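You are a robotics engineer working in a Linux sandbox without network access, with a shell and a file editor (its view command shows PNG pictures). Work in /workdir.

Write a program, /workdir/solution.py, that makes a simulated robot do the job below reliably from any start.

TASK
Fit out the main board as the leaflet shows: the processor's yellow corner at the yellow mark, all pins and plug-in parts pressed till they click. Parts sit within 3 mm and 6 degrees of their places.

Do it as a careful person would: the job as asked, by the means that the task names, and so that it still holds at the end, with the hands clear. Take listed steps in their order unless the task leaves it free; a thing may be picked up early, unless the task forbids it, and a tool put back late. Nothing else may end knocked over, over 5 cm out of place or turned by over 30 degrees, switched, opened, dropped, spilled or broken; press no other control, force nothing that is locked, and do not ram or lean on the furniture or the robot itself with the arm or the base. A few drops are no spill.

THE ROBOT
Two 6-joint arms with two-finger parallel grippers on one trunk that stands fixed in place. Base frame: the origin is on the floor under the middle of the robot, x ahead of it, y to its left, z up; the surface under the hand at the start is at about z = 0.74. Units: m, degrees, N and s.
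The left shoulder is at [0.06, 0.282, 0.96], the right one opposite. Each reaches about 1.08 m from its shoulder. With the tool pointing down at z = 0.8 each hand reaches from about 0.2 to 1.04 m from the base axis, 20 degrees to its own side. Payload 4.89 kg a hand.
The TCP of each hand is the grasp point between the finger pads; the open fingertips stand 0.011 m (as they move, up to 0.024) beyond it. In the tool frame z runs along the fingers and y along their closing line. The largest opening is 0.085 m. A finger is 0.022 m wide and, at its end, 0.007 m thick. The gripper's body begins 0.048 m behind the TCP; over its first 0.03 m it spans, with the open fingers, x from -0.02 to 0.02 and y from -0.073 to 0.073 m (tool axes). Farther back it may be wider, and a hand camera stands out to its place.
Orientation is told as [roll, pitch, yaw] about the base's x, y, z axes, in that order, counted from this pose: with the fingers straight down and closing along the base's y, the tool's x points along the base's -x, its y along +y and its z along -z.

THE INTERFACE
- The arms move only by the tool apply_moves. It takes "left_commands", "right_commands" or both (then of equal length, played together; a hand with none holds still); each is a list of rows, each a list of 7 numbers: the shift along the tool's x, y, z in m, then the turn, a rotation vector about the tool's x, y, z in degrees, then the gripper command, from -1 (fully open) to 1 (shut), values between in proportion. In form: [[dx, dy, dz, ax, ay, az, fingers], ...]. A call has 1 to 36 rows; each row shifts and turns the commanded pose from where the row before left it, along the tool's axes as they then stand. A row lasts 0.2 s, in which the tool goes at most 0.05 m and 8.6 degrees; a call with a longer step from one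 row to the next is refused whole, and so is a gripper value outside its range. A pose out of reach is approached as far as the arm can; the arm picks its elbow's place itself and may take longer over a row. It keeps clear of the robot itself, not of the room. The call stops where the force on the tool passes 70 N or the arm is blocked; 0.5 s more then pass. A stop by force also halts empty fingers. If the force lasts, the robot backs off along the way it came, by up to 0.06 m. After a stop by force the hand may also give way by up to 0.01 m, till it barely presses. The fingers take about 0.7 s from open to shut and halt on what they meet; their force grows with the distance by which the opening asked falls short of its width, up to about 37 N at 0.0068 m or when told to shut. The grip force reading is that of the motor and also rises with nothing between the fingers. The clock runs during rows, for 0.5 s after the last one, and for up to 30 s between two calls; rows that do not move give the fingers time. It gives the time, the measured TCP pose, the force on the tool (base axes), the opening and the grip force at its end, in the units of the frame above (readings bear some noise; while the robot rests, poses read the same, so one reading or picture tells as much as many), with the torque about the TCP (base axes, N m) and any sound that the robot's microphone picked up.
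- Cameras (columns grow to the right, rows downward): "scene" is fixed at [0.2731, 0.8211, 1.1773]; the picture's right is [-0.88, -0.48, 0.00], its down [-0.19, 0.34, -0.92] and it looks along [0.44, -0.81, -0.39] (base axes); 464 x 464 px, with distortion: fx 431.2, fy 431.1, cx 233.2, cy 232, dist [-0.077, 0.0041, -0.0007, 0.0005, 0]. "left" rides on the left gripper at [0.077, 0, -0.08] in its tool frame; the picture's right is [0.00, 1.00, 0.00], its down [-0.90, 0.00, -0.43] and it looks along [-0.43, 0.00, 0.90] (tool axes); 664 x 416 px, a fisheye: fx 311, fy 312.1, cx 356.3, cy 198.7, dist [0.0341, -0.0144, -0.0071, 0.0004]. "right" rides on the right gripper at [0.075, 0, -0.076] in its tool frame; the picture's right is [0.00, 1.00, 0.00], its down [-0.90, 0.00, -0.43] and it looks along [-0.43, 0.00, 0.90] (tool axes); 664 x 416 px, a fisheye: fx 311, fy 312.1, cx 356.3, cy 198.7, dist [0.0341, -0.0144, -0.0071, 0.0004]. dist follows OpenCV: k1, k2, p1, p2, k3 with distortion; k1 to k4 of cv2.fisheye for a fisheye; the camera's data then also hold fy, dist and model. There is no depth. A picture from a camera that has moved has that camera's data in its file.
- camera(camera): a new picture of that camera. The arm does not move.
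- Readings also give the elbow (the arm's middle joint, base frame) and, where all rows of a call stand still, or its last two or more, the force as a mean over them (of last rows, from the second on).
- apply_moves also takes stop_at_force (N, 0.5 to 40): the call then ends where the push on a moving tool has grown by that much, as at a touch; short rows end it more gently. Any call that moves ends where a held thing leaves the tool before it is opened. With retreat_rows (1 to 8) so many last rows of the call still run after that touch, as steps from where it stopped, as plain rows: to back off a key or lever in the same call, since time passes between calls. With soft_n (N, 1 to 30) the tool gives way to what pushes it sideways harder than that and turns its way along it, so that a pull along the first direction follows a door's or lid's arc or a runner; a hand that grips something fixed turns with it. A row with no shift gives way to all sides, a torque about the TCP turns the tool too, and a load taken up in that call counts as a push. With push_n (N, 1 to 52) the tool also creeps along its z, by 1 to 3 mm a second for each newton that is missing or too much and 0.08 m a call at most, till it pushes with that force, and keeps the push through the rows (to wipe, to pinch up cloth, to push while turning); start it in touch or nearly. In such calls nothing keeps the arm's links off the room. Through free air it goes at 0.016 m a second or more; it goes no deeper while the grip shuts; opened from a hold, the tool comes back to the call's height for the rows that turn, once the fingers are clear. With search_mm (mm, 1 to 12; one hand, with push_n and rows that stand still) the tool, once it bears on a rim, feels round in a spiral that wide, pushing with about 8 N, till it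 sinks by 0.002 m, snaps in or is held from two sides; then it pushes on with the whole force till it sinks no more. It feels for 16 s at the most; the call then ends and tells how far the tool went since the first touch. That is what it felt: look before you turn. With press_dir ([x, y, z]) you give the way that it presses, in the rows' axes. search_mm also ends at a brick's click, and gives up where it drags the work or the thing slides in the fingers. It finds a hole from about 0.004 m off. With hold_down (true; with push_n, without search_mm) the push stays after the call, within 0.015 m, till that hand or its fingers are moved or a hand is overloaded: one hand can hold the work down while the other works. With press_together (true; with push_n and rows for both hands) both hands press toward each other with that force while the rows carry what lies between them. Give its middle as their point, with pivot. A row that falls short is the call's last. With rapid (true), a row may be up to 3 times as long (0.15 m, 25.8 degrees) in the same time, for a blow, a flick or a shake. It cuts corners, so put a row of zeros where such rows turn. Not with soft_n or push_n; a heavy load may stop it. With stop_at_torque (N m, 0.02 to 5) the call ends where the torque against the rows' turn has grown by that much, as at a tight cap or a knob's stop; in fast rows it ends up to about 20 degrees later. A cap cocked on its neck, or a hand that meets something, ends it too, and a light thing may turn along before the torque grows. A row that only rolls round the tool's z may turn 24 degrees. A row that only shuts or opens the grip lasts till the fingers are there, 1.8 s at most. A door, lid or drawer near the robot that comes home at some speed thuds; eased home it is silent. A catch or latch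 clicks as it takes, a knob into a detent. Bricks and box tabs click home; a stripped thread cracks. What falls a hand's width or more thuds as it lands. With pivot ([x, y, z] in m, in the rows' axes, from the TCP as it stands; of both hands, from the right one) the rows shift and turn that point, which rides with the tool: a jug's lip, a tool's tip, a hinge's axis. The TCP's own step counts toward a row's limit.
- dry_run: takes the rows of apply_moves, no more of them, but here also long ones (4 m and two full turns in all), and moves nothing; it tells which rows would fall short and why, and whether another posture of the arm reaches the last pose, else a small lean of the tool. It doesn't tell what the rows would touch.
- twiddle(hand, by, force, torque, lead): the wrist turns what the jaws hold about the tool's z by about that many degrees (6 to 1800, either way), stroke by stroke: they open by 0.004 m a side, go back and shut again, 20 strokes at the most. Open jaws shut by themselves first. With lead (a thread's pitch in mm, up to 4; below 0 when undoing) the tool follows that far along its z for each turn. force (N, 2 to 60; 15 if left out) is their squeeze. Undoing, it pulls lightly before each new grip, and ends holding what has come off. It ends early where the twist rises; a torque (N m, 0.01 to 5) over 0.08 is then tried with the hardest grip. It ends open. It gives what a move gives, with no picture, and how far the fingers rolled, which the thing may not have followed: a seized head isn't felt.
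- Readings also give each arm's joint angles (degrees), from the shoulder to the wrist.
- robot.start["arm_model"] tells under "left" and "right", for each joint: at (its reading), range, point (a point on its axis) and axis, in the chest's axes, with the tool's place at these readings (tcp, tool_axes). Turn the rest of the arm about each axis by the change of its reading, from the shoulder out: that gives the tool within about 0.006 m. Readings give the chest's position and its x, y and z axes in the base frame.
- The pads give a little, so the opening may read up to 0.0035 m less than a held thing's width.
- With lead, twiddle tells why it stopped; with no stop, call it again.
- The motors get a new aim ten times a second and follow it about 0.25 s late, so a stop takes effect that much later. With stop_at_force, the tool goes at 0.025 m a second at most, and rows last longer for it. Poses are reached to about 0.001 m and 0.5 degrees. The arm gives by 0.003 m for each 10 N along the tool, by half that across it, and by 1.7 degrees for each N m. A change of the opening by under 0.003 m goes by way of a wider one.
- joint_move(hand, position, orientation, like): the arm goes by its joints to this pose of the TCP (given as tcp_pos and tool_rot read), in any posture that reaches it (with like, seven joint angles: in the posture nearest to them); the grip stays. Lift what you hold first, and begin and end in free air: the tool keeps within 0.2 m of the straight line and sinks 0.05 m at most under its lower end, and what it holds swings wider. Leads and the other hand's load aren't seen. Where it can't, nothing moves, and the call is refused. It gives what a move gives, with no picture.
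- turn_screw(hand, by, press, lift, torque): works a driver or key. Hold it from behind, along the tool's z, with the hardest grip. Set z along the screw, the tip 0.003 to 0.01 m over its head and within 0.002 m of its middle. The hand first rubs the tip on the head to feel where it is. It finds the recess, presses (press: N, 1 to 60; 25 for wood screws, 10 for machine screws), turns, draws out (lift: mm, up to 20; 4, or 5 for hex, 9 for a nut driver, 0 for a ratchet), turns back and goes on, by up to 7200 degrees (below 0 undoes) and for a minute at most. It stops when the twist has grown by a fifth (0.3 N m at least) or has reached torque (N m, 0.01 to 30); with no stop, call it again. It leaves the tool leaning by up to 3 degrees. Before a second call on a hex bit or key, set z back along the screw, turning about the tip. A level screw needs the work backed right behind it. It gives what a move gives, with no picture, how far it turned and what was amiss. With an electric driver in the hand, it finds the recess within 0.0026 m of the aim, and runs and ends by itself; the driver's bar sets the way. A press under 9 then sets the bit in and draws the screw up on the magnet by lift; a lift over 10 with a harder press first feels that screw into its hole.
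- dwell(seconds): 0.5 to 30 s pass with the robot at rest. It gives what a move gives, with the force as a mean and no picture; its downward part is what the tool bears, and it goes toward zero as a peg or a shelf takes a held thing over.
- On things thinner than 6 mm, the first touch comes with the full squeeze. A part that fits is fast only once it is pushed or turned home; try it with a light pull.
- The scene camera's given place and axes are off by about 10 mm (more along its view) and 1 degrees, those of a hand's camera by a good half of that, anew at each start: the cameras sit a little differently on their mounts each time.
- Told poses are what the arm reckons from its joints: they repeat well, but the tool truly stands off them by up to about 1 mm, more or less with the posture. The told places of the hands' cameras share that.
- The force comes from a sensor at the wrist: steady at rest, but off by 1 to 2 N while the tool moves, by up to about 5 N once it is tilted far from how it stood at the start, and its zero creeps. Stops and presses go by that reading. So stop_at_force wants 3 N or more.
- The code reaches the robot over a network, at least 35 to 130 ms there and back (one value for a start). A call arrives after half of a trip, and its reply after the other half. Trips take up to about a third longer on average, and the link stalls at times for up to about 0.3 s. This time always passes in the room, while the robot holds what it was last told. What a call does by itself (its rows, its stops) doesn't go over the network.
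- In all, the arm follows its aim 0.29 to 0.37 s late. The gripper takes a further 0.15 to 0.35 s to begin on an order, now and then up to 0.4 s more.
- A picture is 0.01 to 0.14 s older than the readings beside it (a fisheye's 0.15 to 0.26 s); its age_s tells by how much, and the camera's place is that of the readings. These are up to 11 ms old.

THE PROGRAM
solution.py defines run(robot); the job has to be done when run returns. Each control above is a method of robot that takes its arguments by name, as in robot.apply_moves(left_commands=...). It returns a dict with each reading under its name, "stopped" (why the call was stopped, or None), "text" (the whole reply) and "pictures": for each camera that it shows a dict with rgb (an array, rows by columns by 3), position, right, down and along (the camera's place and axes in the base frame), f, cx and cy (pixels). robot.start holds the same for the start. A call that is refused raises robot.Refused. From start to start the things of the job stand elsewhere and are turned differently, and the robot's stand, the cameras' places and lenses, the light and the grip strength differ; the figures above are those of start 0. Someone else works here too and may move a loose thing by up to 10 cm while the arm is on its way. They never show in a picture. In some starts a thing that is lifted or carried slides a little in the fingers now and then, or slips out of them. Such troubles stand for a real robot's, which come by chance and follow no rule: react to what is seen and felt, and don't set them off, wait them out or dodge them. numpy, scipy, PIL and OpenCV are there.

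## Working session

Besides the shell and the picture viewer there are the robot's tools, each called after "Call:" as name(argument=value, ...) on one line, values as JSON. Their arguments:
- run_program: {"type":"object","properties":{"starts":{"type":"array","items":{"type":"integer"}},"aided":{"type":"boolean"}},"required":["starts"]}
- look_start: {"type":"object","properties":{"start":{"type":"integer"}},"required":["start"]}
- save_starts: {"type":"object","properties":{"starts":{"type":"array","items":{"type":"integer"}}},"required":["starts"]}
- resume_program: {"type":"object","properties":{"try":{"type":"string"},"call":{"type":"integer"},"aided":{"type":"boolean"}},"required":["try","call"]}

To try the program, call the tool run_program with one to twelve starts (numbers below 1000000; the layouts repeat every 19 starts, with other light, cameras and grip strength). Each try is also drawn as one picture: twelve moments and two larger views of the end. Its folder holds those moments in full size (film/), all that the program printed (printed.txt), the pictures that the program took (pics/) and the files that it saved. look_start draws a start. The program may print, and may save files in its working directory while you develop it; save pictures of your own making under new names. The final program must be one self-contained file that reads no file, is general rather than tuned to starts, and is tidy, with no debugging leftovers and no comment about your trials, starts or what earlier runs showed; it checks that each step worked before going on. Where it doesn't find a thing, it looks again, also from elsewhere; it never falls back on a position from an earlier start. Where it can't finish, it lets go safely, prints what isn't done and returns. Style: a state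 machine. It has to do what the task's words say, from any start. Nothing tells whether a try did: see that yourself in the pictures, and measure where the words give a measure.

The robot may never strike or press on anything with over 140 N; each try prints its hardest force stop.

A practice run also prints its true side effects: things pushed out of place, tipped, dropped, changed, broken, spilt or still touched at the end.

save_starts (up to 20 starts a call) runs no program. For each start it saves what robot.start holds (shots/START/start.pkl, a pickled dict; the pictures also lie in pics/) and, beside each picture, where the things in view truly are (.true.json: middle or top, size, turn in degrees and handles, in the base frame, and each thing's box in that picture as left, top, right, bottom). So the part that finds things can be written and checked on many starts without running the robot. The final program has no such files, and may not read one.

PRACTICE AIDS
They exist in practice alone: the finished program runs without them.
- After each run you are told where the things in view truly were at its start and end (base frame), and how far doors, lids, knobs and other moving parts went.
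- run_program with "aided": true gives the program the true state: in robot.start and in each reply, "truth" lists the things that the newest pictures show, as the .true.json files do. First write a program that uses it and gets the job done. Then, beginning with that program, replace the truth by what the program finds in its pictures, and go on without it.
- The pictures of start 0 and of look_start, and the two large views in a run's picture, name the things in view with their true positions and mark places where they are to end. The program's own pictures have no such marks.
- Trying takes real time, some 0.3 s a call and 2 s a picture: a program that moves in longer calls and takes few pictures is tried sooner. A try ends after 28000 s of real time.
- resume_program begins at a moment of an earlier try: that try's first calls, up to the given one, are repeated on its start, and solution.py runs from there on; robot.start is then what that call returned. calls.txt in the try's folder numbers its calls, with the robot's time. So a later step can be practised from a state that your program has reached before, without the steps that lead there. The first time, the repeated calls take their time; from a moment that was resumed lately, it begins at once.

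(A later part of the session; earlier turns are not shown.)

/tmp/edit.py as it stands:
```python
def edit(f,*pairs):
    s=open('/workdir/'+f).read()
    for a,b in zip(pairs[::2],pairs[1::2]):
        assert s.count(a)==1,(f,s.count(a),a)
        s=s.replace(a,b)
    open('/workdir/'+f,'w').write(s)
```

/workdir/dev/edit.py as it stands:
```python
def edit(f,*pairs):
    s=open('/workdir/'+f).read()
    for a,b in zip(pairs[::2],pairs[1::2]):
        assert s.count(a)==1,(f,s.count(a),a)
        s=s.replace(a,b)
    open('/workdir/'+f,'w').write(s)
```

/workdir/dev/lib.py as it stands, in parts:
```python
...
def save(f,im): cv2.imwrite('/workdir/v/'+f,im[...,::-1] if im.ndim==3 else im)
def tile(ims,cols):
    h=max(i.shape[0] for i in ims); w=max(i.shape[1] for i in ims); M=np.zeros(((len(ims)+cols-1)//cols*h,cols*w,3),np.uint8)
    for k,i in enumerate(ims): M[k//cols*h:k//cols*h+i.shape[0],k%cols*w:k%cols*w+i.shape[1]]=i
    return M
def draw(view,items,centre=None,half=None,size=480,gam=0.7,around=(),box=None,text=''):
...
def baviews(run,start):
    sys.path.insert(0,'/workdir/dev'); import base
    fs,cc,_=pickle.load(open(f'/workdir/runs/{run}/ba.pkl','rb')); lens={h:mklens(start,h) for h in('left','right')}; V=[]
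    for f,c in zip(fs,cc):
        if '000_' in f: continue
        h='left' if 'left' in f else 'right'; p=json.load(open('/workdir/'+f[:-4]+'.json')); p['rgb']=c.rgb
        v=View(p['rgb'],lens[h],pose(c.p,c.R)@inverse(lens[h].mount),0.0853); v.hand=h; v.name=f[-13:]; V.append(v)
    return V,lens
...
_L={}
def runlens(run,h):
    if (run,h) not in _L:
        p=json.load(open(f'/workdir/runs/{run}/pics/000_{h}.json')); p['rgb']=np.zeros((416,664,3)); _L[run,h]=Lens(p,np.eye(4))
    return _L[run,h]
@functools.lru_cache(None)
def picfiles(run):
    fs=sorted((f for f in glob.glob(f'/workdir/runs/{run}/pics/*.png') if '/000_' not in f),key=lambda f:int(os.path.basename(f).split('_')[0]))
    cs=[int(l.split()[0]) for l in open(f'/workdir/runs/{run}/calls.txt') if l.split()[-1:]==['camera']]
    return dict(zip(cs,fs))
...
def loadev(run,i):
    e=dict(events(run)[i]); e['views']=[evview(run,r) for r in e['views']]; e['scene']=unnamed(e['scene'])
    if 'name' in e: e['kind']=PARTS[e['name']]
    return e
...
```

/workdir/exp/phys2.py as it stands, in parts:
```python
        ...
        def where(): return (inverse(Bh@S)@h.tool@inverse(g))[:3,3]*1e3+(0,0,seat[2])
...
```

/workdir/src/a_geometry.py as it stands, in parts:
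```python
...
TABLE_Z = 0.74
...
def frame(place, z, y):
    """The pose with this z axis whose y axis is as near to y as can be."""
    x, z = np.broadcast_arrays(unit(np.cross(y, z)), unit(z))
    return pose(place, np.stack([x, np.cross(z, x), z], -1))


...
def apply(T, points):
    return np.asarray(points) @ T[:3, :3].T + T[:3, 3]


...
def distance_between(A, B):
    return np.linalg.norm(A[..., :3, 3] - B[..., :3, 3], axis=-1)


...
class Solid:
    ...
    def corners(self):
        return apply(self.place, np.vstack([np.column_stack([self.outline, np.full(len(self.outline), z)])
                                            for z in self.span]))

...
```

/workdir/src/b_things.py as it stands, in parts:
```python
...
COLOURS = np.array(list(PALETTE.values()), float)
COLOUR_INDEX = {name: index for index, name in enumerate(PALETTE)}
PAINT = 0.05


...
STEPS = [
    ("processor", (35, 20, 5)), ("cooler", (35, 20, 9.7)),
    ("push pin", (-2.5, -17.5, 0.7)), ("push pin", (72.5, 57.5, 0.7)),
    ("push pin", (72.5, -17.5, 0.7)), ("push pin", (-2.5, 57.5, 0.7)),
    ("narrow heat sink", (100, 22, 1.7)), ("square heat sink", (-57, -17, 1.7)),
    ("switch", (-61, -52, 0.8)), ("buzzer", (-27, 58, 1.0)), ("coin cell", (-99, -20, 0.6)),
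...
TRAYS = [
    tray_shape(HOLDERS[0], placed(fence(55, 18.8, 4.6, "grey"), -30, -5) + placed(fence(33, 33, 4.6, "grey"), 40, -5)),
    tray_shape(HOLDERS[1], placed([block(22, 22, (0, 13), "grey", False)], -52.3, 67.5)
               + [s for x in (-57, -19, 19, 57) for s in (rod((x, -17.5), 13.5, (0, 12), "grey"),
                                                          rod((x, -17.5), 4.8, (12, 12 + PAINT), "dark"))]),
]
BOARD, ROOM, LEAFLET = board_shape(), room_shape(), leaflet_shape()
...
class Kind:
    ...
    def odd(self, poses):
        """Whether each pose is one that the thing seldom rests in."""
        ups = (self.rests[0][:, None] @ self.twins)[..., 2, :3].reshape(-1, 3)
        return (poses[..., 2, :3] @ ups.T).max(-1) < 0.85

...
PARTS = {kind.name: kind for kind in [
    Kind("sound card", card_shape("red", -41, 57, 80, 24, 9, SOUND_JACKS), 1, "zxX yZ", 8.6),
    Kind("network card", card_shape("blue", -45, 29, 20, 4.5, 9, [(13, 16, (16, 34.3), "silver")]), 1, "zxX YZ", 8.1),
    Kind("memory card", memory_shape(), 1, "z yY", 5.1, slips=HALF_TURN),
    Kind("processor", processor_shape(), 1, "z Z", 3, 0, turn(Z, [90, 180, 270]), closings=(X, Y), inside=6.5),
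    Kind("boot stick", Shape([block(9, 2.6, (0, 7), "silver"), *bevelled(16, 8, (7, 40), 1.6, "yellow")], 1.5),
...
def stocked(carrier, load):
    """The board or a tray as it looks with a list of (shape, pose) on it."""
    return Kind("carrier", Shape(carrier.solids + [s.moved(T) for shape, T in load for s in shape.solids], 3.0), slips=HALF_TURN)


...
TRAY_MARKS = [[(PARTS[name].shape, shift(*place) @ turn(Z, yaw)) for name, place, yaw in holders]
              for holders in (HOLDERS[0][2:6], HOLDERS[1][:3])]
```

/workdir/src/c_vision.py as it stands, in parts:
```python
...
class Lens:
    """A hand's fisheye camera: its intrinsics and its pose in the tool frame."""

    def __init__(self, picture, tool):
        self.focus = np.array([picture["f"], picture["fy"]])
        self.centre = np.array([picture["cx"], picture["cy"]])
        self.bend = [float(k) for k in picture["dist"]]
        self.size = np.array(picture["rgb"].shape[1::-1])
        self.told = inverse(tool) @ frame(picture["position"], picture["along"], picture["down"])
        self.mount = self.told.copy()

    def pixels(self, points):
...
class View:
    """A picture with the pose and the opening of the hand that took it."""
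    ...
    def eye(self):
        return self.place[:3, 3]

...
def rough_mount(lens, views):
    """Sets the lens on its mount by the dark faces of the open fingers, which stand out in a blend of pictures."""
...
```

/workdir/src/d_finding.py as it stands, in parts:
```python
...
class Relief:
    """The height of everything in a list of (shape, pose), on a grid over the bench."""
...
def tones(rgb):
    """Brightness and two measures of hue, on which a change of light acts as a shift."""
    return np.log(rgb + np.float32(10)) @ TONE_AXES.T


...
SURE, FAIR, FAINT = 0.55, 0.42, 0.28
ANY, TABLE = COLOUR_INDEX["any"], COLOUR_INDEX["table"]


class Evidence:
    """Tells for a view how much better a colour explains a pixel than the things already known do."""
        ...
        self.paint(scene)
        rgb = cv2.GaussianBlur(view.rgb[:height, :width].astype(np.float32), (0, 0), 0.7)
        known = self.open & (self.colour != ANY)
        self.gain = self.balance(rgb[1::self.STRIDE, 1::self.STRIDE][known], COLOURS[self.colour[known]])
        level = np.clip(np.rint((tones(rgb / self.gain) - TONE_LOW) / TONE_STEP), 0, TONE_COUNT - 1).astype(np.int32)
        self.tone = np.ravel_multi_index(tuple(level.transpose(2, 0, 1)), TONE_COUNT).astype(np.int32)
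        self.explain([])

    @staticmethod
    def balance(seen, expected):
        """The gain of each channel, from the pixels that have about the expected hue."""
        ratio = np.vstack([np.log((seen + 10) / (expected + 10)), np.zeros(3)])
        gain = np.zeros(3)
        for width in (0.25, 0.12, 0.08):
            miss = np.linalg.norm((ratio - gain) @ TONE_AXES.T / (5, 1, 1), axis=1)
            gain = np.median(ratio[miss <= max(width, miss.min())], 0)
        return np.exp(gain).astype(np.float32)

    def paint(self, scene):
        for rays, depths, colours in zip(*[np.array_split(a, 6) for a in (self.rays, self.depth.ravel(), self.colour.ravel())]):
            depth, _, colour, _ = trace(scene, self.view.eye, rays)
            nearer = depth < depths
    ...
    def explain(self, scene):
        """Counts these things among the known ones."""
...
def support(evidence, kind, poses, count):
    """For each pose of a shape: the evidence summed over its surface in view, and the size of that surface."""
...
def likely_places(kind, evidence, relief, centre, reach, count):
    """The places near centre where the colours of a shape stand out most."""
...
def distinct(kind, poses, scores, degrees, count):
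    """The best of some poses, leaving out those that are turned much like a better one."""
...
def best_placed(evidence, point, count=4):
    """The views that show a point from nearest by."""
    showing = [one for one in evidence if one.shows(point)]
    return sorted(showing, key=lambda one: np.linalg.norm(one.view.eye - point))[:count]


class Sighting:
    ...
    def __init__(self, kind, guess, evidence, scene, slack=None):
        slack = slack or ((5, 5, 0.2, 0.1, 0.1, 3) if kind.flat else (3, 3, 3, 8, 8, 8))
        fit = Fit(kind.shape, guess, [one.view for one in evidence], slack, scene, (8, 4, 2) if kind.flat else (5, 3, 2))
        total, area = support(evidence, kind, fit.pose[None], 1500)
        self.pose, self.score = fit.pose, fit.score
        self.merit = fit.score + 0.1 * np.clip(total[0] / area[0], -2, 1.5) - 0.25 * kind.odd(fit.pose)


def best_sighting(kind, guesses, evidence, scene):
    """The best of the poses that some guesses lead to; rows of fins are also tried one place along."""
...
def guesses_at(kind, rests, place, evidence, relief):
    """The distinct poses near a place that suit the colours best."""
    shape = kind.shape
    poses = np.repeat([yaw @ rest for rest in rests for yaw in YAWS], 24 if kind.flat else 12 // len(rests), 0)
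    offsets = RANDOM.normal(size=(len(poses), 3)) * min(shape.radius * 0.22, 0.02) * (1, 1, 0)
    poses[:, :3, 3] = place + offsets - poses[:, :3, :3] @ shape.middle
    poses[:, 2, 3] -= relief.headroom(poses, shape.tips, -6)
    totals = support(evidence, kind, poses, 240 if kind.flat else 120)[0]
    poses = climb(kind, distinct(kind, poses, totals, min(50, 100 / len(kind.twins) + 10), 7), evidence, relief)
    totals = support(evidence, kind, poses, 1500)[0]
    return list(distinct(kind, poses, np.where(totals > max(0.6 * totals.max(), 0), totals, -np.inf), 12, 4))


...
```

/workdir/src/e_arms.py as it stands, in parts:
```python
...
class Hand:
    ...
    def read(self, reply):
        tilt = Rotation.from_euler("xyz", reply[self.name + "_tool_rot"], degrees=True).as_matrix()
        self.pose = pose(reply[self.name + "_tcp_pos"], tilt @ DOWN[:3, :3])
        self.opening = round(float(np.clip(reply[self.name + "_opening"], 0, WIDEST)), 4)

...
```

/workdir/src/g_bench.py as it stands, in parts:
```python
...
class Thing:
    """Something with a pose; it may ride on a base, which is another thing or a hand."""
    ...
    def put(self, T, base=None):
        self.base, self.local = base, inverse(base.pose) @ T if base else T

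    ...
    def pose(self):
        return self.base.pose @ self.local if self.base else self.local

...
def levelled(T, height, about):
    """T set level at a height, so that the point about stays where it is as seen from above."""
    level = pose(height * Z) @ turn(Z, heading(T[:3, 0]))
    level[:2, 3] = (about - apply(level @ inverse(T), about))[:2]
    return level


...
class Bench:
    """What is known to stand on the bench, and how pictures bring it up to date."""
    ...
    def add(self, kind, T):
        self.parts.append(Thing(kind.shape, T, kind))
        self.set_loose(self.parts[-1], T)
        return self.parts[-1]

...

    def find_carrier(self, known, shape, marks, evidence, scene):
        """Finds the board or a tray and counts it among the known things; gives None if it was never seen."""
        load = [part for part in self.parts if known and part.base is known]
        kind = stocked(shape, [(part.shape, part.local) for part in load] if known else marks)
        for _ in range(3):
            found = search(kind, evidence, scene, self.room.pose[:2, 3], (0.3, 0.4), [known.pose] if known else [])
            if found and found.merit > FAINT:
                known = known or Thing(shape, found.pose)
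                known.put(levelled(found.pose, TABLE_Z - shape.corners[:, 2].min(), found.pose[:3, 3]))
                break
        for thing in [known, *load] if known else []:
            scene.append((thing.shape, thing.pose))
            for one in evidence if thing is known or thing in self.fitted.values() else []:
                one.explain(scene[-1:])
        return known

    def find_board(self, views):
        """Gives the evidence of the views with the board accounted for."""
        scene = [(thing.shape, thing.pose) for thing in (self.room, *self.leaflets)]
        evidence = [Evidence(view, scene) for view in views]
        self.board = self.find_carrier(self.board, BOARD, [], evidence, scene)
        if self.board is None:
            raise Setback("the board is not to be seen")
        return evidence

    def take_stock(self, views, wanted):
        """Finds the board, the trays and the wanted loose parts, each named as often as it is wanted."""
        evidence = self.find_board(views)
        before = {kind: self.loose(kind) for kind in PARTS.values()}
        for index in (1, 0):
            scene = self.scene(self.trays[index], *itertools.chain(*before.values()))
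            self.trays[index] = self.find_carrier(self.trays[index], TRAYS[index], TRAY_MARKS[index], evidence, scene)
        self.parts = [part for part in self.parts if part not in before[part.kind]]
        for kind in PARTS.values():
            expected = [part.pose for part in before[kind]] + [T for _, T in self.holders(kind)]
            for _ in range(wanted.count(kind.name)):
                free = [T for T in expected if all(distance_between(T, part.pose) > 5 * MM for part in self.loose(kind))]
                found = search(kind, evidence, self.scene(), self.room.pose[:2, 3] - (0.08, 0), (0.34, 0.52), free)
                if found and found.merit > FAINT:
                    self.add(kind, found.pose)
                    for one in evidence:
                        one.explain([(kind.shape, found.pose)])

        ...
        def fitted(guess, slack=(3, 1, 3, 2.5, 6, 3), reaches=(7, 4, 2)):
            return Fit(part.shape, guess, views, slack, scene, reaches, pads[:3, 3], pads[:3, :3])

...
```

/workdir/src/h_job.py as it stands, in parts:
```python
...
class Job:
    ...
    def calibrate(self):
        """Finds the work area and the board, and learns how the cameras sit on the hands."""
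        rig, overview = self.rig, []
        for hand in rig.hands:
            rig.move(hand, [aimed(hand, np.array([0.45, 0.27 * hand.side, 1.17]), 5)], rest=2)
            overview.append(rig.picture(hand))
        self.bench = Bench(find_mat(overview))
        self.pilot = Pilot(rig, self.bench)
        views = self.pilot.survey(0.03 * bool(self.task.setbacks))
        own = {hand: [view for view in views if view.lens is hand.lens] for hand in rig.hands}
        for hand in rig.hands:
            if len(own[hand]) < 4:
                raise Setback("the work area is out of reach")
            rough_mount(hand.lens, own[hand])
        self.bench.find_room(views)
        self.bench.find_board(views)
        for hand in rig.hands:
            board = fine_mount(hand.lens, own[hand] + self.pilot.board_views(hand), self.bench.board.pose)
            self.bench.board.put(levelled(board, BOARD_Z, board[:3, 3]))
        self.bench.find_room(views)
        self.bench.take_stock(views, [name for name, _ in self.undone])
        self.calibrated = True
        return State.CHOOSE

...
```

```bash
cd /workdir; cat > /tmp/e1.py <<'EOF'
import sys; sys.path.insert(0,'/workdir/dev')
from edit import edit
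edit('src/g_bench.py',
'''    def find_carrier(self, known, shape, marks, evidence, scene):
        """Finds the board or a tray and counts it among the known things; gives None if it was never seen."""
        load = [part for part in self.parts if known and part.base is known]
        kind = stocked(shape, [(part.shape, part.local) for part in load] if known else marks)
        for _ in range(3):
            found = search(kind, evidence, scene, self.room.pose[:2, 3], (0.3, 0.4), [known.pose] if known else [])
            if found and found.merit > FAINT:
                known = known or Thing(shape, found.pose)
                known.put(levelled(found.pose, TABLE_Z - shape.corners[:, 2].min(), found.pose[:3, 3]))
                break
        for thing in [known, *load] if known else []:
            scene.append((thing.shape, thing.pose))
            for one in evidence if thing is known or thing in self.fitted.values() else []:
                one.explain(scene[-1:])
        return known
''','''    def find_carriers(self, known, shapes, marks, evidence, scene):
        """Finds the board or the trays, which may be taken for each other, and gives them; None if never seen."""
        known = list(known)
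        loads = [[part for part in self.parts if thing and part.base is thing] for thing in known]
        sought = {index: stocked(shape, [(part.shape, part.local) for part in loads[index]] if known[index] else marks[index])
                  for index, shape in enumerate(shapes)}
        for index in (index for index in list(sought) * 3 if index in sought):
            expected = [known[index].pose] if known[index] else []
            found = search(sought[index], evidence, scene, self.room.pose[:2, 3], (0.3, 0.4), expected)
            near = best_placed(evidence, found.pose[:3, 3]) if found else []
            rivals = [(best_sighting(kind, [found.pose], near, scene), other) for other, kind in sought.items() if near]
            found, index = max(rivals, key=lambda rival: rival[0].merit, default=(None, index))
            if found and found.plausible:
                level = levelled(found.pose, TABLE_Z - shapes[index].corners[:, 2].min(), found.pose[:3, 3])
                known[index] = known[index] or Thing(shapes[index], level)
                known[index].put(level)
                del sought[index]
                scene += [(thing.shape, thing.pose) for thing in (known[index], *loads[index])]
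                for one in evidence:
                    one.explain([(thing.shape, thing.pose) for thing in (known[index], *loads[index])
                                 if thing is known[index] or thing in self.fitted.values()])
        return known
''',
'''        self.board = self.find_carrier(self.board, BOARD, [], evidence, scene)
''','''        self.board, = self.find_carriers([self.board], [BOARD], [[]], evidence, scene)
''',
'''        for index in (1, 0):
            scene = self.scene(self.trays[index], *itertools.chain(*before.values()))
            self.trays[index] = self.find_carrier(self.trays[index], TRAYS[index], TRAY_MARKS[index], evidence, scene)
''','''        scene = self.scene(*self.trays, *itertools.chain(*before.values()))
        self.trays = self.find_carriers(self.trays, TRAYS, TRAY_MARKS, evidence, scene)
''',
'''                if found and found.merit > FAINT:
                    self.add(kind, found.pose)
''','''                if found and found.plausible:
                    self.add(kind, found.pose)
''')
edit('src/d_finding.py',
'''        self.merit = fit.score + 0.1 * np.clip(total[0] / area[0], -2, 1.5) - 0.25 * kind.odd(fit.pose)
''','''        self.merit = fit.score + 0.1 * np.clip(total[0] / area[0], -2, 1.5) - 0.25 * kind.odd(fit.pose)
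        self.plausible = self.merit > FAINT and self.score > 0.05
''')
EOF
python3 /tmp/e1.py; cat > dev/t_stock.py <<'EOF'
exec(open('/workdir/dev/lib.py').read())
_search=search; LOG=[]
def search(kind,*a,**k):
    f=_search(kind,*a,**k); LOG.append((kind.name,f)); return f
def benchof(e):
    sc=e['scene']; b=Bench(sc[0][1]); b.leaflets=[Thing(LEAFLET,sc[1][1])]; return b
AB={'push pin':'pin','memory card':'mem','narrow heat sink':'nhs','square heat sink':'shs'}
for a in sys.argv[1:]:
    run,i=(a+':0').split(':')[:2]; e=loadev(run,int(i)); b=benchof(e); LOG.clear(); t0=time.time()
    b.take_stock(e['views'],[n for n,_ in STEPS]); out=[]
    for n,f in LOG:
        if f is None: out.append(AB.get(n,n[:4])+' NONE'); continue
        sh=[PARTS[n].shape] if n in PARTS else [BOARD]+TRAYS
        d=min([np.linalg.norm(apply(T,s.middle)-apply(f.pose,s.middle)) for s,T in e['scene'] if s in sh],default=9)
        if f.score<0.36 or f.merit<0.42 or d>0.003 or n=='carrier': out.append('%s %.2f/%.2f%s'%(AB.get(n,n[:4]),f.score,f.merit,' d%.0f'%(d*1e3) if d>0.003 else ''))
    print(run,'%.0fs'%(time.time()-t0),'; '.join(out),flush=True)
EOF
python3 dev/t_stock.py 014_start{28,19,20,21,22} > /tmp/o1 2>&1 & python3 dev/t_stock.py 014_start{23,24,25,26,27} > /tmp/o2 2>&1; wait; cat /tmp/o1 /tmp/o2
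```

```text
014_start28 54s carr 0.60/0.62; carr 0.53/0.68; carr NONE; carr NONE; carr NONE; mem NONE; mem NONE; proc 0.07/0.07 d9000; swit 0.10/-0.10 d9000; cool 0.08/0.11 d9000; pin 0.38/0.42 d9; pin 0.26/0.29 d154; pin 0.32/0.41 d20; coin 0.55/0.62 d472
014_start19 20s carr 0.63/0.73; carr 0.55/0.70; carr 0.41/0.56; mem 0.45/0.40
014_start20 30s carr 0.50/0.61; carr 0.34/0.49; carr 0.44/0.59; mem 0.36/0.36
014_start21 22s carr 0.67/0.78; carr 0.55/0.70; carr 0.46/0.61
014_start22 25s carr 0.61/0.71; carr 0.48/0.63; carr 0.46/0.61; mem 0.45/0.42
014_start23 27s carr 0.62/0.72; carr 0.52/0.67; carr 0.46/0.61; mem 0.38/0.35
014_start24 22s carr 0.63/0.74; carr 0.52/0.67; carr 0.47/0.62; cool NONE
014_start25 25s carr 0.64/0.75; carr 0.56/0.71; carr 0.45/0.60
014_start26 23s carr 0.59/0.70; carr 0.48/0.63; carr 0.41/0.56; mem 0.44/0.42
014_start27 26s carr 0.61/0.71; carr 0.56/0.71; carr 0.46/0.61; mem 0.44/0.41; mem 0.44/0.41
```

```bash
cd /workdir; cat > /tmp/t.py <<'EOF'
exec(open('/workdir/dev/lib.py').read())
e=loadev('014_start28',0); V=e['views']; base=e['scene'][:3]
ev=[Evidence(v,base) for v in V]
for x in ev: print(x.view.hand,x.gain,x.view.eye)
save('a.png',tile([cv2.resize(im,None,fx=0.7,fy=0.7) for i in (2,5,9,10,13,14) for im in (V[i].rgb,np.clip(V[i].rgb/ev[i].gain,0,255).astype(np.uint8))],4))
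EOF
python3 /tmp/t.py
```

```text
left [1.1  1.03 1.01] [0.34 0.13 1.01]
left [1.13 1.06 1.04] [0.47 0.13 1.01]
left [1.04 0.97 0.95] [0.6  0.13 1.01]
left [1.02 0.95 0.93] [0.74 0.13 1.  ]
left [0.95 0.89 0.87] [0.74 0.32 1.01]
left [0.97 0.91 0.89] [0.6  0.32 1.  ]
left [1.   0.93 0.92] [0.47 0.32 1.01]
left [0.97 0.9  0.88] [0.34 0.32 1.01]
right [0.8  0.72 0.71] [ 0.34 -0.05  1.01]
right [1.11 0.9  0.8 ] [ 0.47 -0.05  1.01]
right [1.02 0.82 0.72] [ 0.6  -0.05  1.01]
right [0.98 0.79 0.69] [ 0.74 -0.05  1.01]
right [1.03 0.82 0.72] [ 0.74 -0.24  1.01]
right [1.06 0.87 0.79] [ 0.6  -0.24  1.01]
right [0.86 0.73 0.69] [ 0.47 -0.24  1.01]
right [0.9  0.72 0.65] [ 0.34 -0.24  1.01]
```

View /workdir/v/a.png

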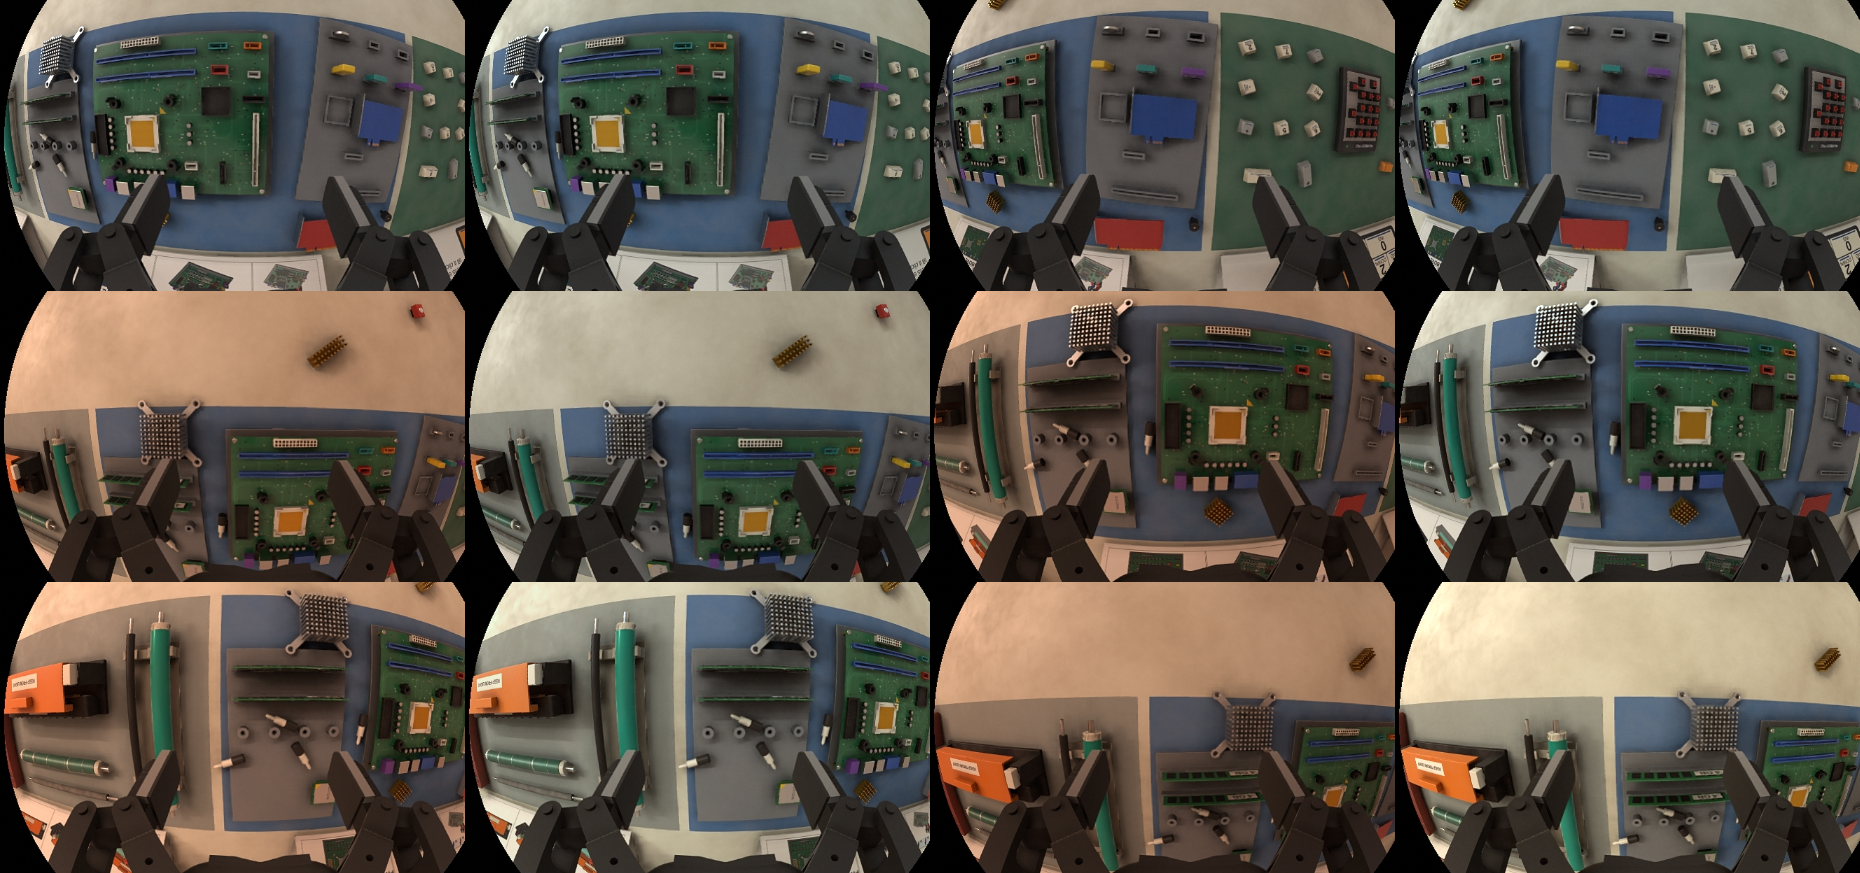

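```bash
cd /workdir; cat > /tmp/t.py <<'EOF'
exec(open('/workdir/dev/lib.py').read())
for s in range(19,29):
    e=loadev(f'014_start{s}',0); V=e['views']; base=e['scene'][:3]; sc=e['scene']
    if s==28: sc=sc[:3]+[(TRAYS[0],[T for sh,T in sc if sh is TRAYS[1]][0])]+[(TRAYS[1],pose((0.63,-0.17,0.744)))]
    for h in('left','right'):
        acc={}
        for v in V:
            if v.hand!=h: continue
            x=Evidence(v,base); y=Evidence(v,sc); t=tones(cv2.blur(v.rgb,(3,3))[1:414:3,1:663:3].astype(np.float32)/x.gain)
            for n in('grey','table','blue mat','green','green mat','grey mat'):
                m=cv2.erode(((y.colour==COLOUR_INDEX[n])&y.open).astype(np.uint8),np.ones((3,3)))>0
                if m.sum()>150: acc.setdefault(n,[]).append(np.median(t[m],0)-tones(COLOURS[COLOUR_INDEX[n]]))
        print(s,h[0],' '.join('%s %s'%(n[:2]+n[-3:],' '.join('%5.2f'%q for q in np.median(acc[n],0)))+' |' for n in('grey','table','blue mat','green') if n in acc),'greyrange',np.ptp(acc['grey'],axis=0))
EOF
python3 /tmp/t.py
```

```text
19 l grrey  0.01 -0.01  0.00 | table -0.05  0.01  0.01 | blmat  0.04  0.01  0.01 | green  0.17  0.13 -0.01 | greyrange [0.11 0.01 0.02]
19 r grrey -0.10 -0.01  0.00 | table -0.01  0.00  0.01 | blmat -0.01  0.01  0.01 | green  0.05  0.14  0.01 | greyrange [0.17 0.01 0.01]
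20 l grrey -0.07 -0.00  0.01 | table -0.04  0.01  0.01 | blmat  0.03  0.01  0.01 | green  0.10  0.16 -0.02 | greyrange [0.19 0.01 0.01]
20 r grrey -0.10 -0.01 -0.00 | table -0.01  0.01  0.01 | blmat -0.03  0.01  0.01 | green  0.01  0.11 -0.00 | greyrange [0.36 0.01 0.02]
21 l grrey -0.05 -0.01  0.00 | table -0.01  0.01  0.00 | blmat  0.02 -0.00  0.01 | green  0.14  0.17 -0.02 | greyrange [0.32 0.01 0.02]
21 r grrey -0.16 -0.01  0.00 | table -0.01  0.00  0.00 | blmat  0.02 -0.01  0.00 | green -0.03  0.13  0.00 | greyrange [0.26 0.02 0.02]
22 l grrey -0.01 -0.00  0.01 | table -0.02  0.01  0.01 | blmat  0.01  0.01  0.01 | green  0.11  0.16 -0.01 | greyrange [0.12 0.01 0.02]
22 r grrey -0.01 -0.01  0.00 | table -0.01  0.00  0.01 | blmat -0.05 -0.01 -0.00 | green  0.01  0.10  0.00 | greyrange [0.44 0.01 0.01]
23 l grrey -0.00 -0.00  0.01 | table -0.03  0.01  0.01 | blmat  0.03  0.01  0.02 | green  0.15  0.16 -0.01 | greyrange [0.1  0.02 0.01]
23 r grrey -0.02 -0.01 -0.00 | table  0.00  0.00  0.00 | blmat -0.02 -0.00  0.00 | green  0.04  0.11 -0.00 | greyrange [0.34 0.02 0.02]
24 l grrey -0.04 -0.00  0.01 | table -0.04  0.01  0.01 | blmat  0.04  0.01  0.01 | green  0.13  0.18  0.00 | greyrange [0.14 0.01 0.01]
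24 r grrey -0.15 -0.01 -0.01 | table -0.00  0.00  0.00 | blmat -0.04 -0.00 -0.00 | green -0.02  0.12 -0.00 | greyrange [0.26 0.01 0.01]
25 l grrey -0.03 -0.01  0.00 | table -0.02  0.00  0.00 | blmat  0.03 -0.00  0.01 | green  0.12  0.15 -0.02 | greyrange [0.17 0.02 0.01]
25 r grrey -0.03 -0.02 -0.00 | table -0.00  0.00  0.00 | blmat -0.02 -0.01  0.00 | green  0.03  0.10 -0.00 | greyrange [0.25 0.01 0.01]
26 l grrey -0.02 -0.00  0.01 | table -0.02  0.01  0.00 | blmat -0.00 -0.00  0.01 | green  0.10  0.15 -0.01 | greyrange [0.13 0.03 0.01]
26 r grrey -0.07 -0.01  0.01 | table -0.01  0.01  0.01 | blmat -0.03  0.00  0.01 | green  0.07  0.13  0.00 | greyrange [0.42 0.01 0.02]
27 l grrey -0.01 -0.00  0.01 | table -0.02  0.01  0.01 | blmat  0.03  0.01  0.02 | green  0.12  0.17  0.00 | greyrange [0.21 0.01 0.02]
27 r grrey -0.05 -0.02 -0.01 | table -0.01  0.00  0.00 | blmat -0.00 -0.01  0.00 | green  0.03  0.13 -0.00 | greyrange [0.4  0.01 0.02]
28 l grrey -0.07 -0.01  0.00 | table -0.01  0.01  0.01 | blmat -0.01  0.02  0.02 | green  0.12  0.18 -0.01 | greyrange [0.2  0.01 0.03]
28 r grrey -0.11  0.03  0.05 | table  0.08  0.03  0.05 | blmat  0.05  0.08  0.10 | green  0.03  0.15  0.06 | greyrange [0.19 0.12 0.16]
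```

```bash
cd /workdir; cat > /tmp/e1.py <<'EOF'
import sys; sys.path.insert(0,'/workdir/dev')
from edit import edit
edit('src/c_vision.py',
'''    """A hand's fisheye camera: its intrinsics and its pose in the tool frame."""
''','''    """A hand's fisheye camera: its intrinsics, its pose in the tool frame and the tint of its colours."""
''',
'''        self.mount = self.told.copy()
''','''        self.mount, self.tint = self.told.copy(), np.zeros(3)

    def learn_tint(self, views):
        """Takes the tint from the bare bench, which is the brightest of the large things in view."""
        rgb = np.vstack([view.rgb[::4, ::4].reshape(-1, 3) for view in views])
        rgb = rgb[rgb.max(1) < 250]
        bench = np.median(rgb[rgb.mean(1) > np.percentile(rgb.mean(1), 80)], 0)
        gain = np.log((bench + 10) / (COLOURS[TABLE] + 10))
        self.tint = gain - gain.mean()
''')
edit('src/b_things.py','''PAINT = 0.05
''','''ANY, TABLE = COLOUR_INDEX["any"], COLOUR_INDEX["table"]
PAINT = 0.05
''')
edit('src/d_finding.py','''ANY, TABLE = COLOUR_INDEX["any"], COLOUR_INDEX["table"]
''','',
'''    @staticmethod
    def balance(seen, expected):
        """The gain of each channel, from the pixels that have about the expected hue."""
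        ratio = np.vstack([np.log((seen + 10) / (expected + 10)), np.zeros(3)])
        gain = np.zeros(3)
''','''    def balance(self, seen, expected):
        """The gain of each channel, from the pixels that have about the expected hue."""
        gain = self.view.lens.tint
        ratio = np.vstack([np.log((seen + 10) / (expected + 10)), gain])
''')
edit('src/h_job.py','''            rough_mount(hand.lens, own[hand])
''','''            hand.lens.learn_tint(own[hand])
            rough_mount(hand.lens, own[hand])
''')
edit('dev/lib.py','''_L[run,h]=Lens(p,np.eye(4))
''','''_L[run,h]=Lens(p,np.eye(4))
        fs=[f for f in picfiles(run).values() if h in f][1:9]; _L[run,h].learn_tint([View(cv2.imread(f)[...,::-1],None,None,0) for f in fs])
''')
EOF
python3 /tmp/e1.py; sed -i 's/range(19,29)/(19,22,26,28)/; s/^        print(s,h\[0\],/        print(s,h[0],runlens(f"014_start{s}",h).tint,np.log(x.gain)-np.log(x.gain).mean(),/' /tmp/t.py; python3 /tmp/t.py & python3 dev/t_stock.py 014_start28 014_start24; wait; grep -n "stock\|cooler" runs/014_start24/log.txt | head -8 | cut -c1-200
```

```text
19 l [ 0.03 -0.02 -0.02] [ 0.04 -0.01 -0.03] grrey  0.01 -0.01  0.00 | table -0.05  0.01  0.01 | blmat  0.04  0.01  0.01 | green  0.17  0.13 -0.01 | greyrange [0.11 0.01 0.02]
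19 r [ 0.05 -0.02 -0.04] [ 0.05 -0.01 -0.04] grrey -0.10 -0.01  0.00 | table -0.01  0.00  0.01 | blmat -0.01  0.01  0.01 | green  0.05  0.14  0.01 | greyrange [0.17 0.01 0.01]
22 l [ 0.07 -0.   -0.07] [ 0.08 -0.   -0.08] grrey -0.01 -0.00  0.01 | table -0.02  0.01  0.01 | blmat  0.01  0.00  0.01 | green  0.11  0.16 -0.01 | greyrange [0.12 0.01 0.02]
22 r [ 0.05  0.   -0.05] [ 0.06  0.01 -0.06] grrey -0.01 -0.01  0.00 | table -0.01  0.00  0.01 | blmat -0.05 -0.01 -0.00 | green  0.01  0.10  0.00 | greyrange [0.44 0.01 0.01]
26 l [ 0.02 -0.   -0.02] [ 0.03 -0.   -0.02] grrey -0.02 -0.00  0.01 | table -0.02  0.01  0.00 | blmat -0.00 -0.00  0.01 | green  0.10  0.15 -0.01 | greyrange [0.13 0.03 0.01]
26 r [ 0.07 -0.01 -0.06] [ 0.07 -0.   -0.07] grrey -0.07 -0.01  0.01 | table -0.01  0.01  0.01 | blmat -0.03  0.00  0.01 | green  0.07  0.13  0.00 | greyrange [0.42 0.01 0.02]
28 l [ 0.05 -0.02 -0.03] [ 0.05 -0.02 -0.04] grrey -0.07 -0.01  0.00 | table -0.01  0.01  0.01 | blmat -0.01  0.02  0.02 | green  0.12  0.18 -0.01 | greyrange [0.2  0.01 0.03]
28 r [ 0.19 -0.03 -0.16] [ 0.2  -0.03 -0.17] grrey -0.20  0.01  0.03 | table -0.01  0.01  0.02 | blmat -0.03  0.04  0.04 | green  0.02  0.14  0.04 | greyrange [0.3  0.02 0.02]
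014_start28 28s carr 0.59/0.69; carr 0.53/0.68; carr 0.50/0.65 d241; mem 0.47/0.46 d9000; mem 0.51/0.49 d9000; proc 0.62/0.76 d9000; swit 0.70/0.74 d9000; cool 0.72/0.82 d9000; pin 0.68/0.83 d96; pin 0.53/0.68 d84; pin 0.64/0.79 d171; coin 0.55/0.61 d472
014_start24 26s carr 0.63/0.74; carr 0.52/0.67; carr 0.47/0.62; cool NONE
6:   77.4 #53    stock 16 views; missing [] mounts ['(0.7 1.0 3.8)(-1.1 0.4 0.6)', '(2.2 1.0 -2.3)(-0.4 0.0 0.3)']
29:  146.2 #74 == CHOOSE  [('cooler', (35, 20, 9.7))] cpu 53 mem 404
51:  195.0 #96    fitted cooler beside 0.6 height -0.1 tilt 0.1 (0.0 -0.5 -0.2)(-0.0 -0.1 0.1) ev6 score 0.62/1159 truth(0.3 -1.3 -0.1) tilt 0/0
446: 1130.5 #537    stock 16 views; missing [] mounts ['(0.7 1.0 3.8)(-1.1 0.4 0.6)', '(2.2 1.0 -2.3)(-0.4 0.0 0.3)']
458: 1208.3 #583    stock 16 views; missing [] mounts ['(0.7 1.0 3.8)(-1.1 0.4 0.6)', '(2.2 1.0 -2.3)(-0.4 0.0 0.3)']
486: 1300.1 #635    stock 16 views; missing [] mounts ['(0.7 1.0 3.8)(-1.1 0.4 0.6)', '(2.2 1.0 -2.3)(-0.4 0.0 0.3)']
513: 1384.2 #684    stock 16 views; missing [] mounts ['(0.7 1.0 3.8)(-1.1 0.4 0.6)', '(2.2 1.0 -2.3)(-0.4 0.0 0.3)']
593: 1592.1 #772    fitted cooler beside 0.6 height -0.1 tilt 0.1 (0.1 -0.5 -0.2)(0.0 -0.1 0.1) ev85 score 0.75/3012 truth(-0.8 0.8 -0.1) tilt 0/0
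```

```bash
cd /workdir; cat > /tmp/t.py <<'EOF'
exec(open('/workdir/dev/lib.py').read())
k=PARTS['cooler']; ims=[]
for s in range(19,28):
    e=loadev(f'014_start{s}',0); V=e['views']; sc=[x for x in e['scene'] if x[0] is not k.shape]; T=[x[1] for x in e['scene'] if x[0] is k.shape][0]
    ev=[Evidence(v,sc) for v in V]; c=apply(T,k.shape.middle); near=best_placed(ev,c)
    pl=likely_places(k,ev,Relief(sc),sc[0][1][:2,3]-(0.08,0),(0.34,0.52),10)
    t,a=support(near,k,T[None],1500)
    print(s,c,'places',np.round(np.linalg.norm((pl-c)[:,:2],axis=1)*1e3),'support',t/a,[ (lambda t,a:round(float(t[0]/a[0]),2))(*support([n],k,T[None],1500)) for n in near])
    if s in(24,19): ims+=[draw(n.view,[],c,0.06,300,gam=1) for n in near]
save('a.png',tile(ims,4))
EOF
python3 /tmp/t.py
```

```text
19 [ 0.81 -0.22  0.76] places [ 13. 518. 502. 705. 253. 180. 585. 764.] support [0.91] [1.26, 0.53, 0.83, 0.98]
20 [ 0.68 -0.27  0.76] places [  8. 550. 163. 414.] support [0.75] [0.85, 1.16, 0.93, -0.15]
21 [ 0.81 -0.15  0.76] places [ 12. 522. 186.] support [0.75] [0.94, 1.22, 0.4, 0.02]
22 [ 0.77 -0.14  0.76] places [  9. 501. 243. 521. 191.] support [1.43] [2.2, 1.38, 0.85, 0.99]
23 [ 0.71 -0.2   0.76] places [  8. 576. 749. 213. 504. 407.] support [1.21] [1.59, 1.43, 0.77, 0.61]
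24 [ 0.75 -0.16  0.76] places [  6. 147. 202. 177. 488.] support [0.36] [0.39, 0.6, 0.36, -0.06]
25 [ 0.69 -0.26  0.76] places [  4. 558. 229.] support [0.62] [0.89, 0.96, 0.69, -0.26]
26 [ 0.67 -0.19  0.76] places [ 15. 491. 516. 618. 669. 561. 736. 532. 387. 478.] support [0.63] [0.61, 1.05, 0.34, 0.42]
27 [ 0.81 -0.25  0.76] places [ 11. 510. 209.] support [1.22] [1.55, 1.5, 0.78, 0.76]
```

View /workdir/v/a.png

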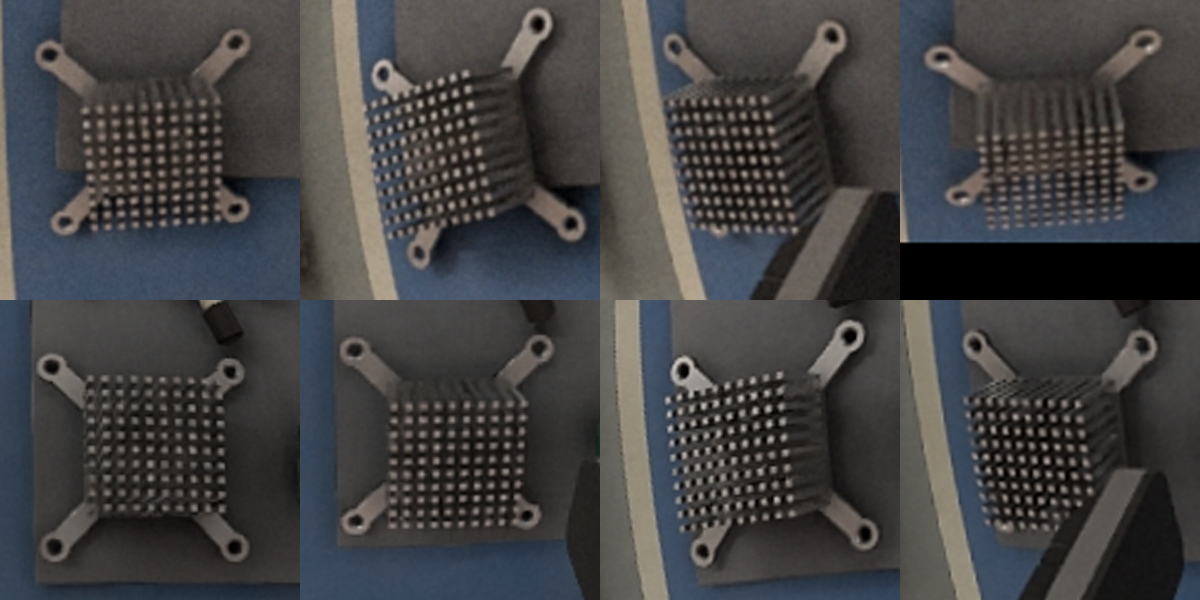

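```bash
cd /workdir; cat > /tmp/e1.py <<'EOF'
import sys; sys.path.insert(0,'/workdir/dev')
from edit import edit
edit('src/d_finding.py','''    totals = support(evidence, kind, poses, 1500)[0]
    return list(distinct(kind, poses, np.where(totals > max(0.6 * totals.max(), 0), totals, -np.inf), 12, 4))
''','''    totals, areas = support(evidence, kind, poses, 1500)
    fair = (totals >= totals.max() - 0.4 * abs(totals.max())) & (totals > -0.35 * areas)
    return list(distinct(kind, poses, np.where(fair, totals, -np.inf), 12, 4))
''')
EOF
python3 /tmp/e1.py; cat > /tmp/t.py <<'EOF'
exec(open('/workdir/dev/lib.py').read())
k=PARTS['cooler']
for s in map(int,sys.argv[1:]):
    e=loadev(f'014_start{s}',0); V=e['views']; sc=[x for x in e['scene'] if x[0] is not k.shape]; T=[x[1] for x in e['scene'] if x[0] is k.shape][0]
    ev=[Evidence(v,sc) for v in V]; out=[]
    for r in range(6):
        t0=time.time(); f=search(k,ev,sc,sc[0][1][:2,3]-(0.08,0),(0.34,0.52)); out.append(f and '%.2f d%.0f %.0fs'%(f.score,1e3*distance_between(f.pose,T),time.time()-t0))
    print(s,out)
EOF
python3 /tmp/t.py 24 25 & python3 /tmp/t.py 26 20; wait
```

```text
24 ['0.75 d0 4s', '0.75 d0 3s', '0.75 d0 3s', '0.75 d0 3s', '0.75 d0 3s', '0.75 d0 3s']
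25 ['0.71 d0 3s', '0.71 d0 3s', '0.71 d0 3s', '0.71 d0 3s', '0.71 d0 3s', '0.71 d0 3s']
26 ['0.66 d0 3s', '0.66 d0 3s', '0.66 d0 3s', '0.66 d0 3s', '0.66 d0 3s', '0.66 d0 3s']
20 ['0.65 d0 3s', '0.65 d0 3s', '0.65 d0 4s', '0.65 d0 7s', '0.65 d0 3s', '0.65 d0 3s']
```

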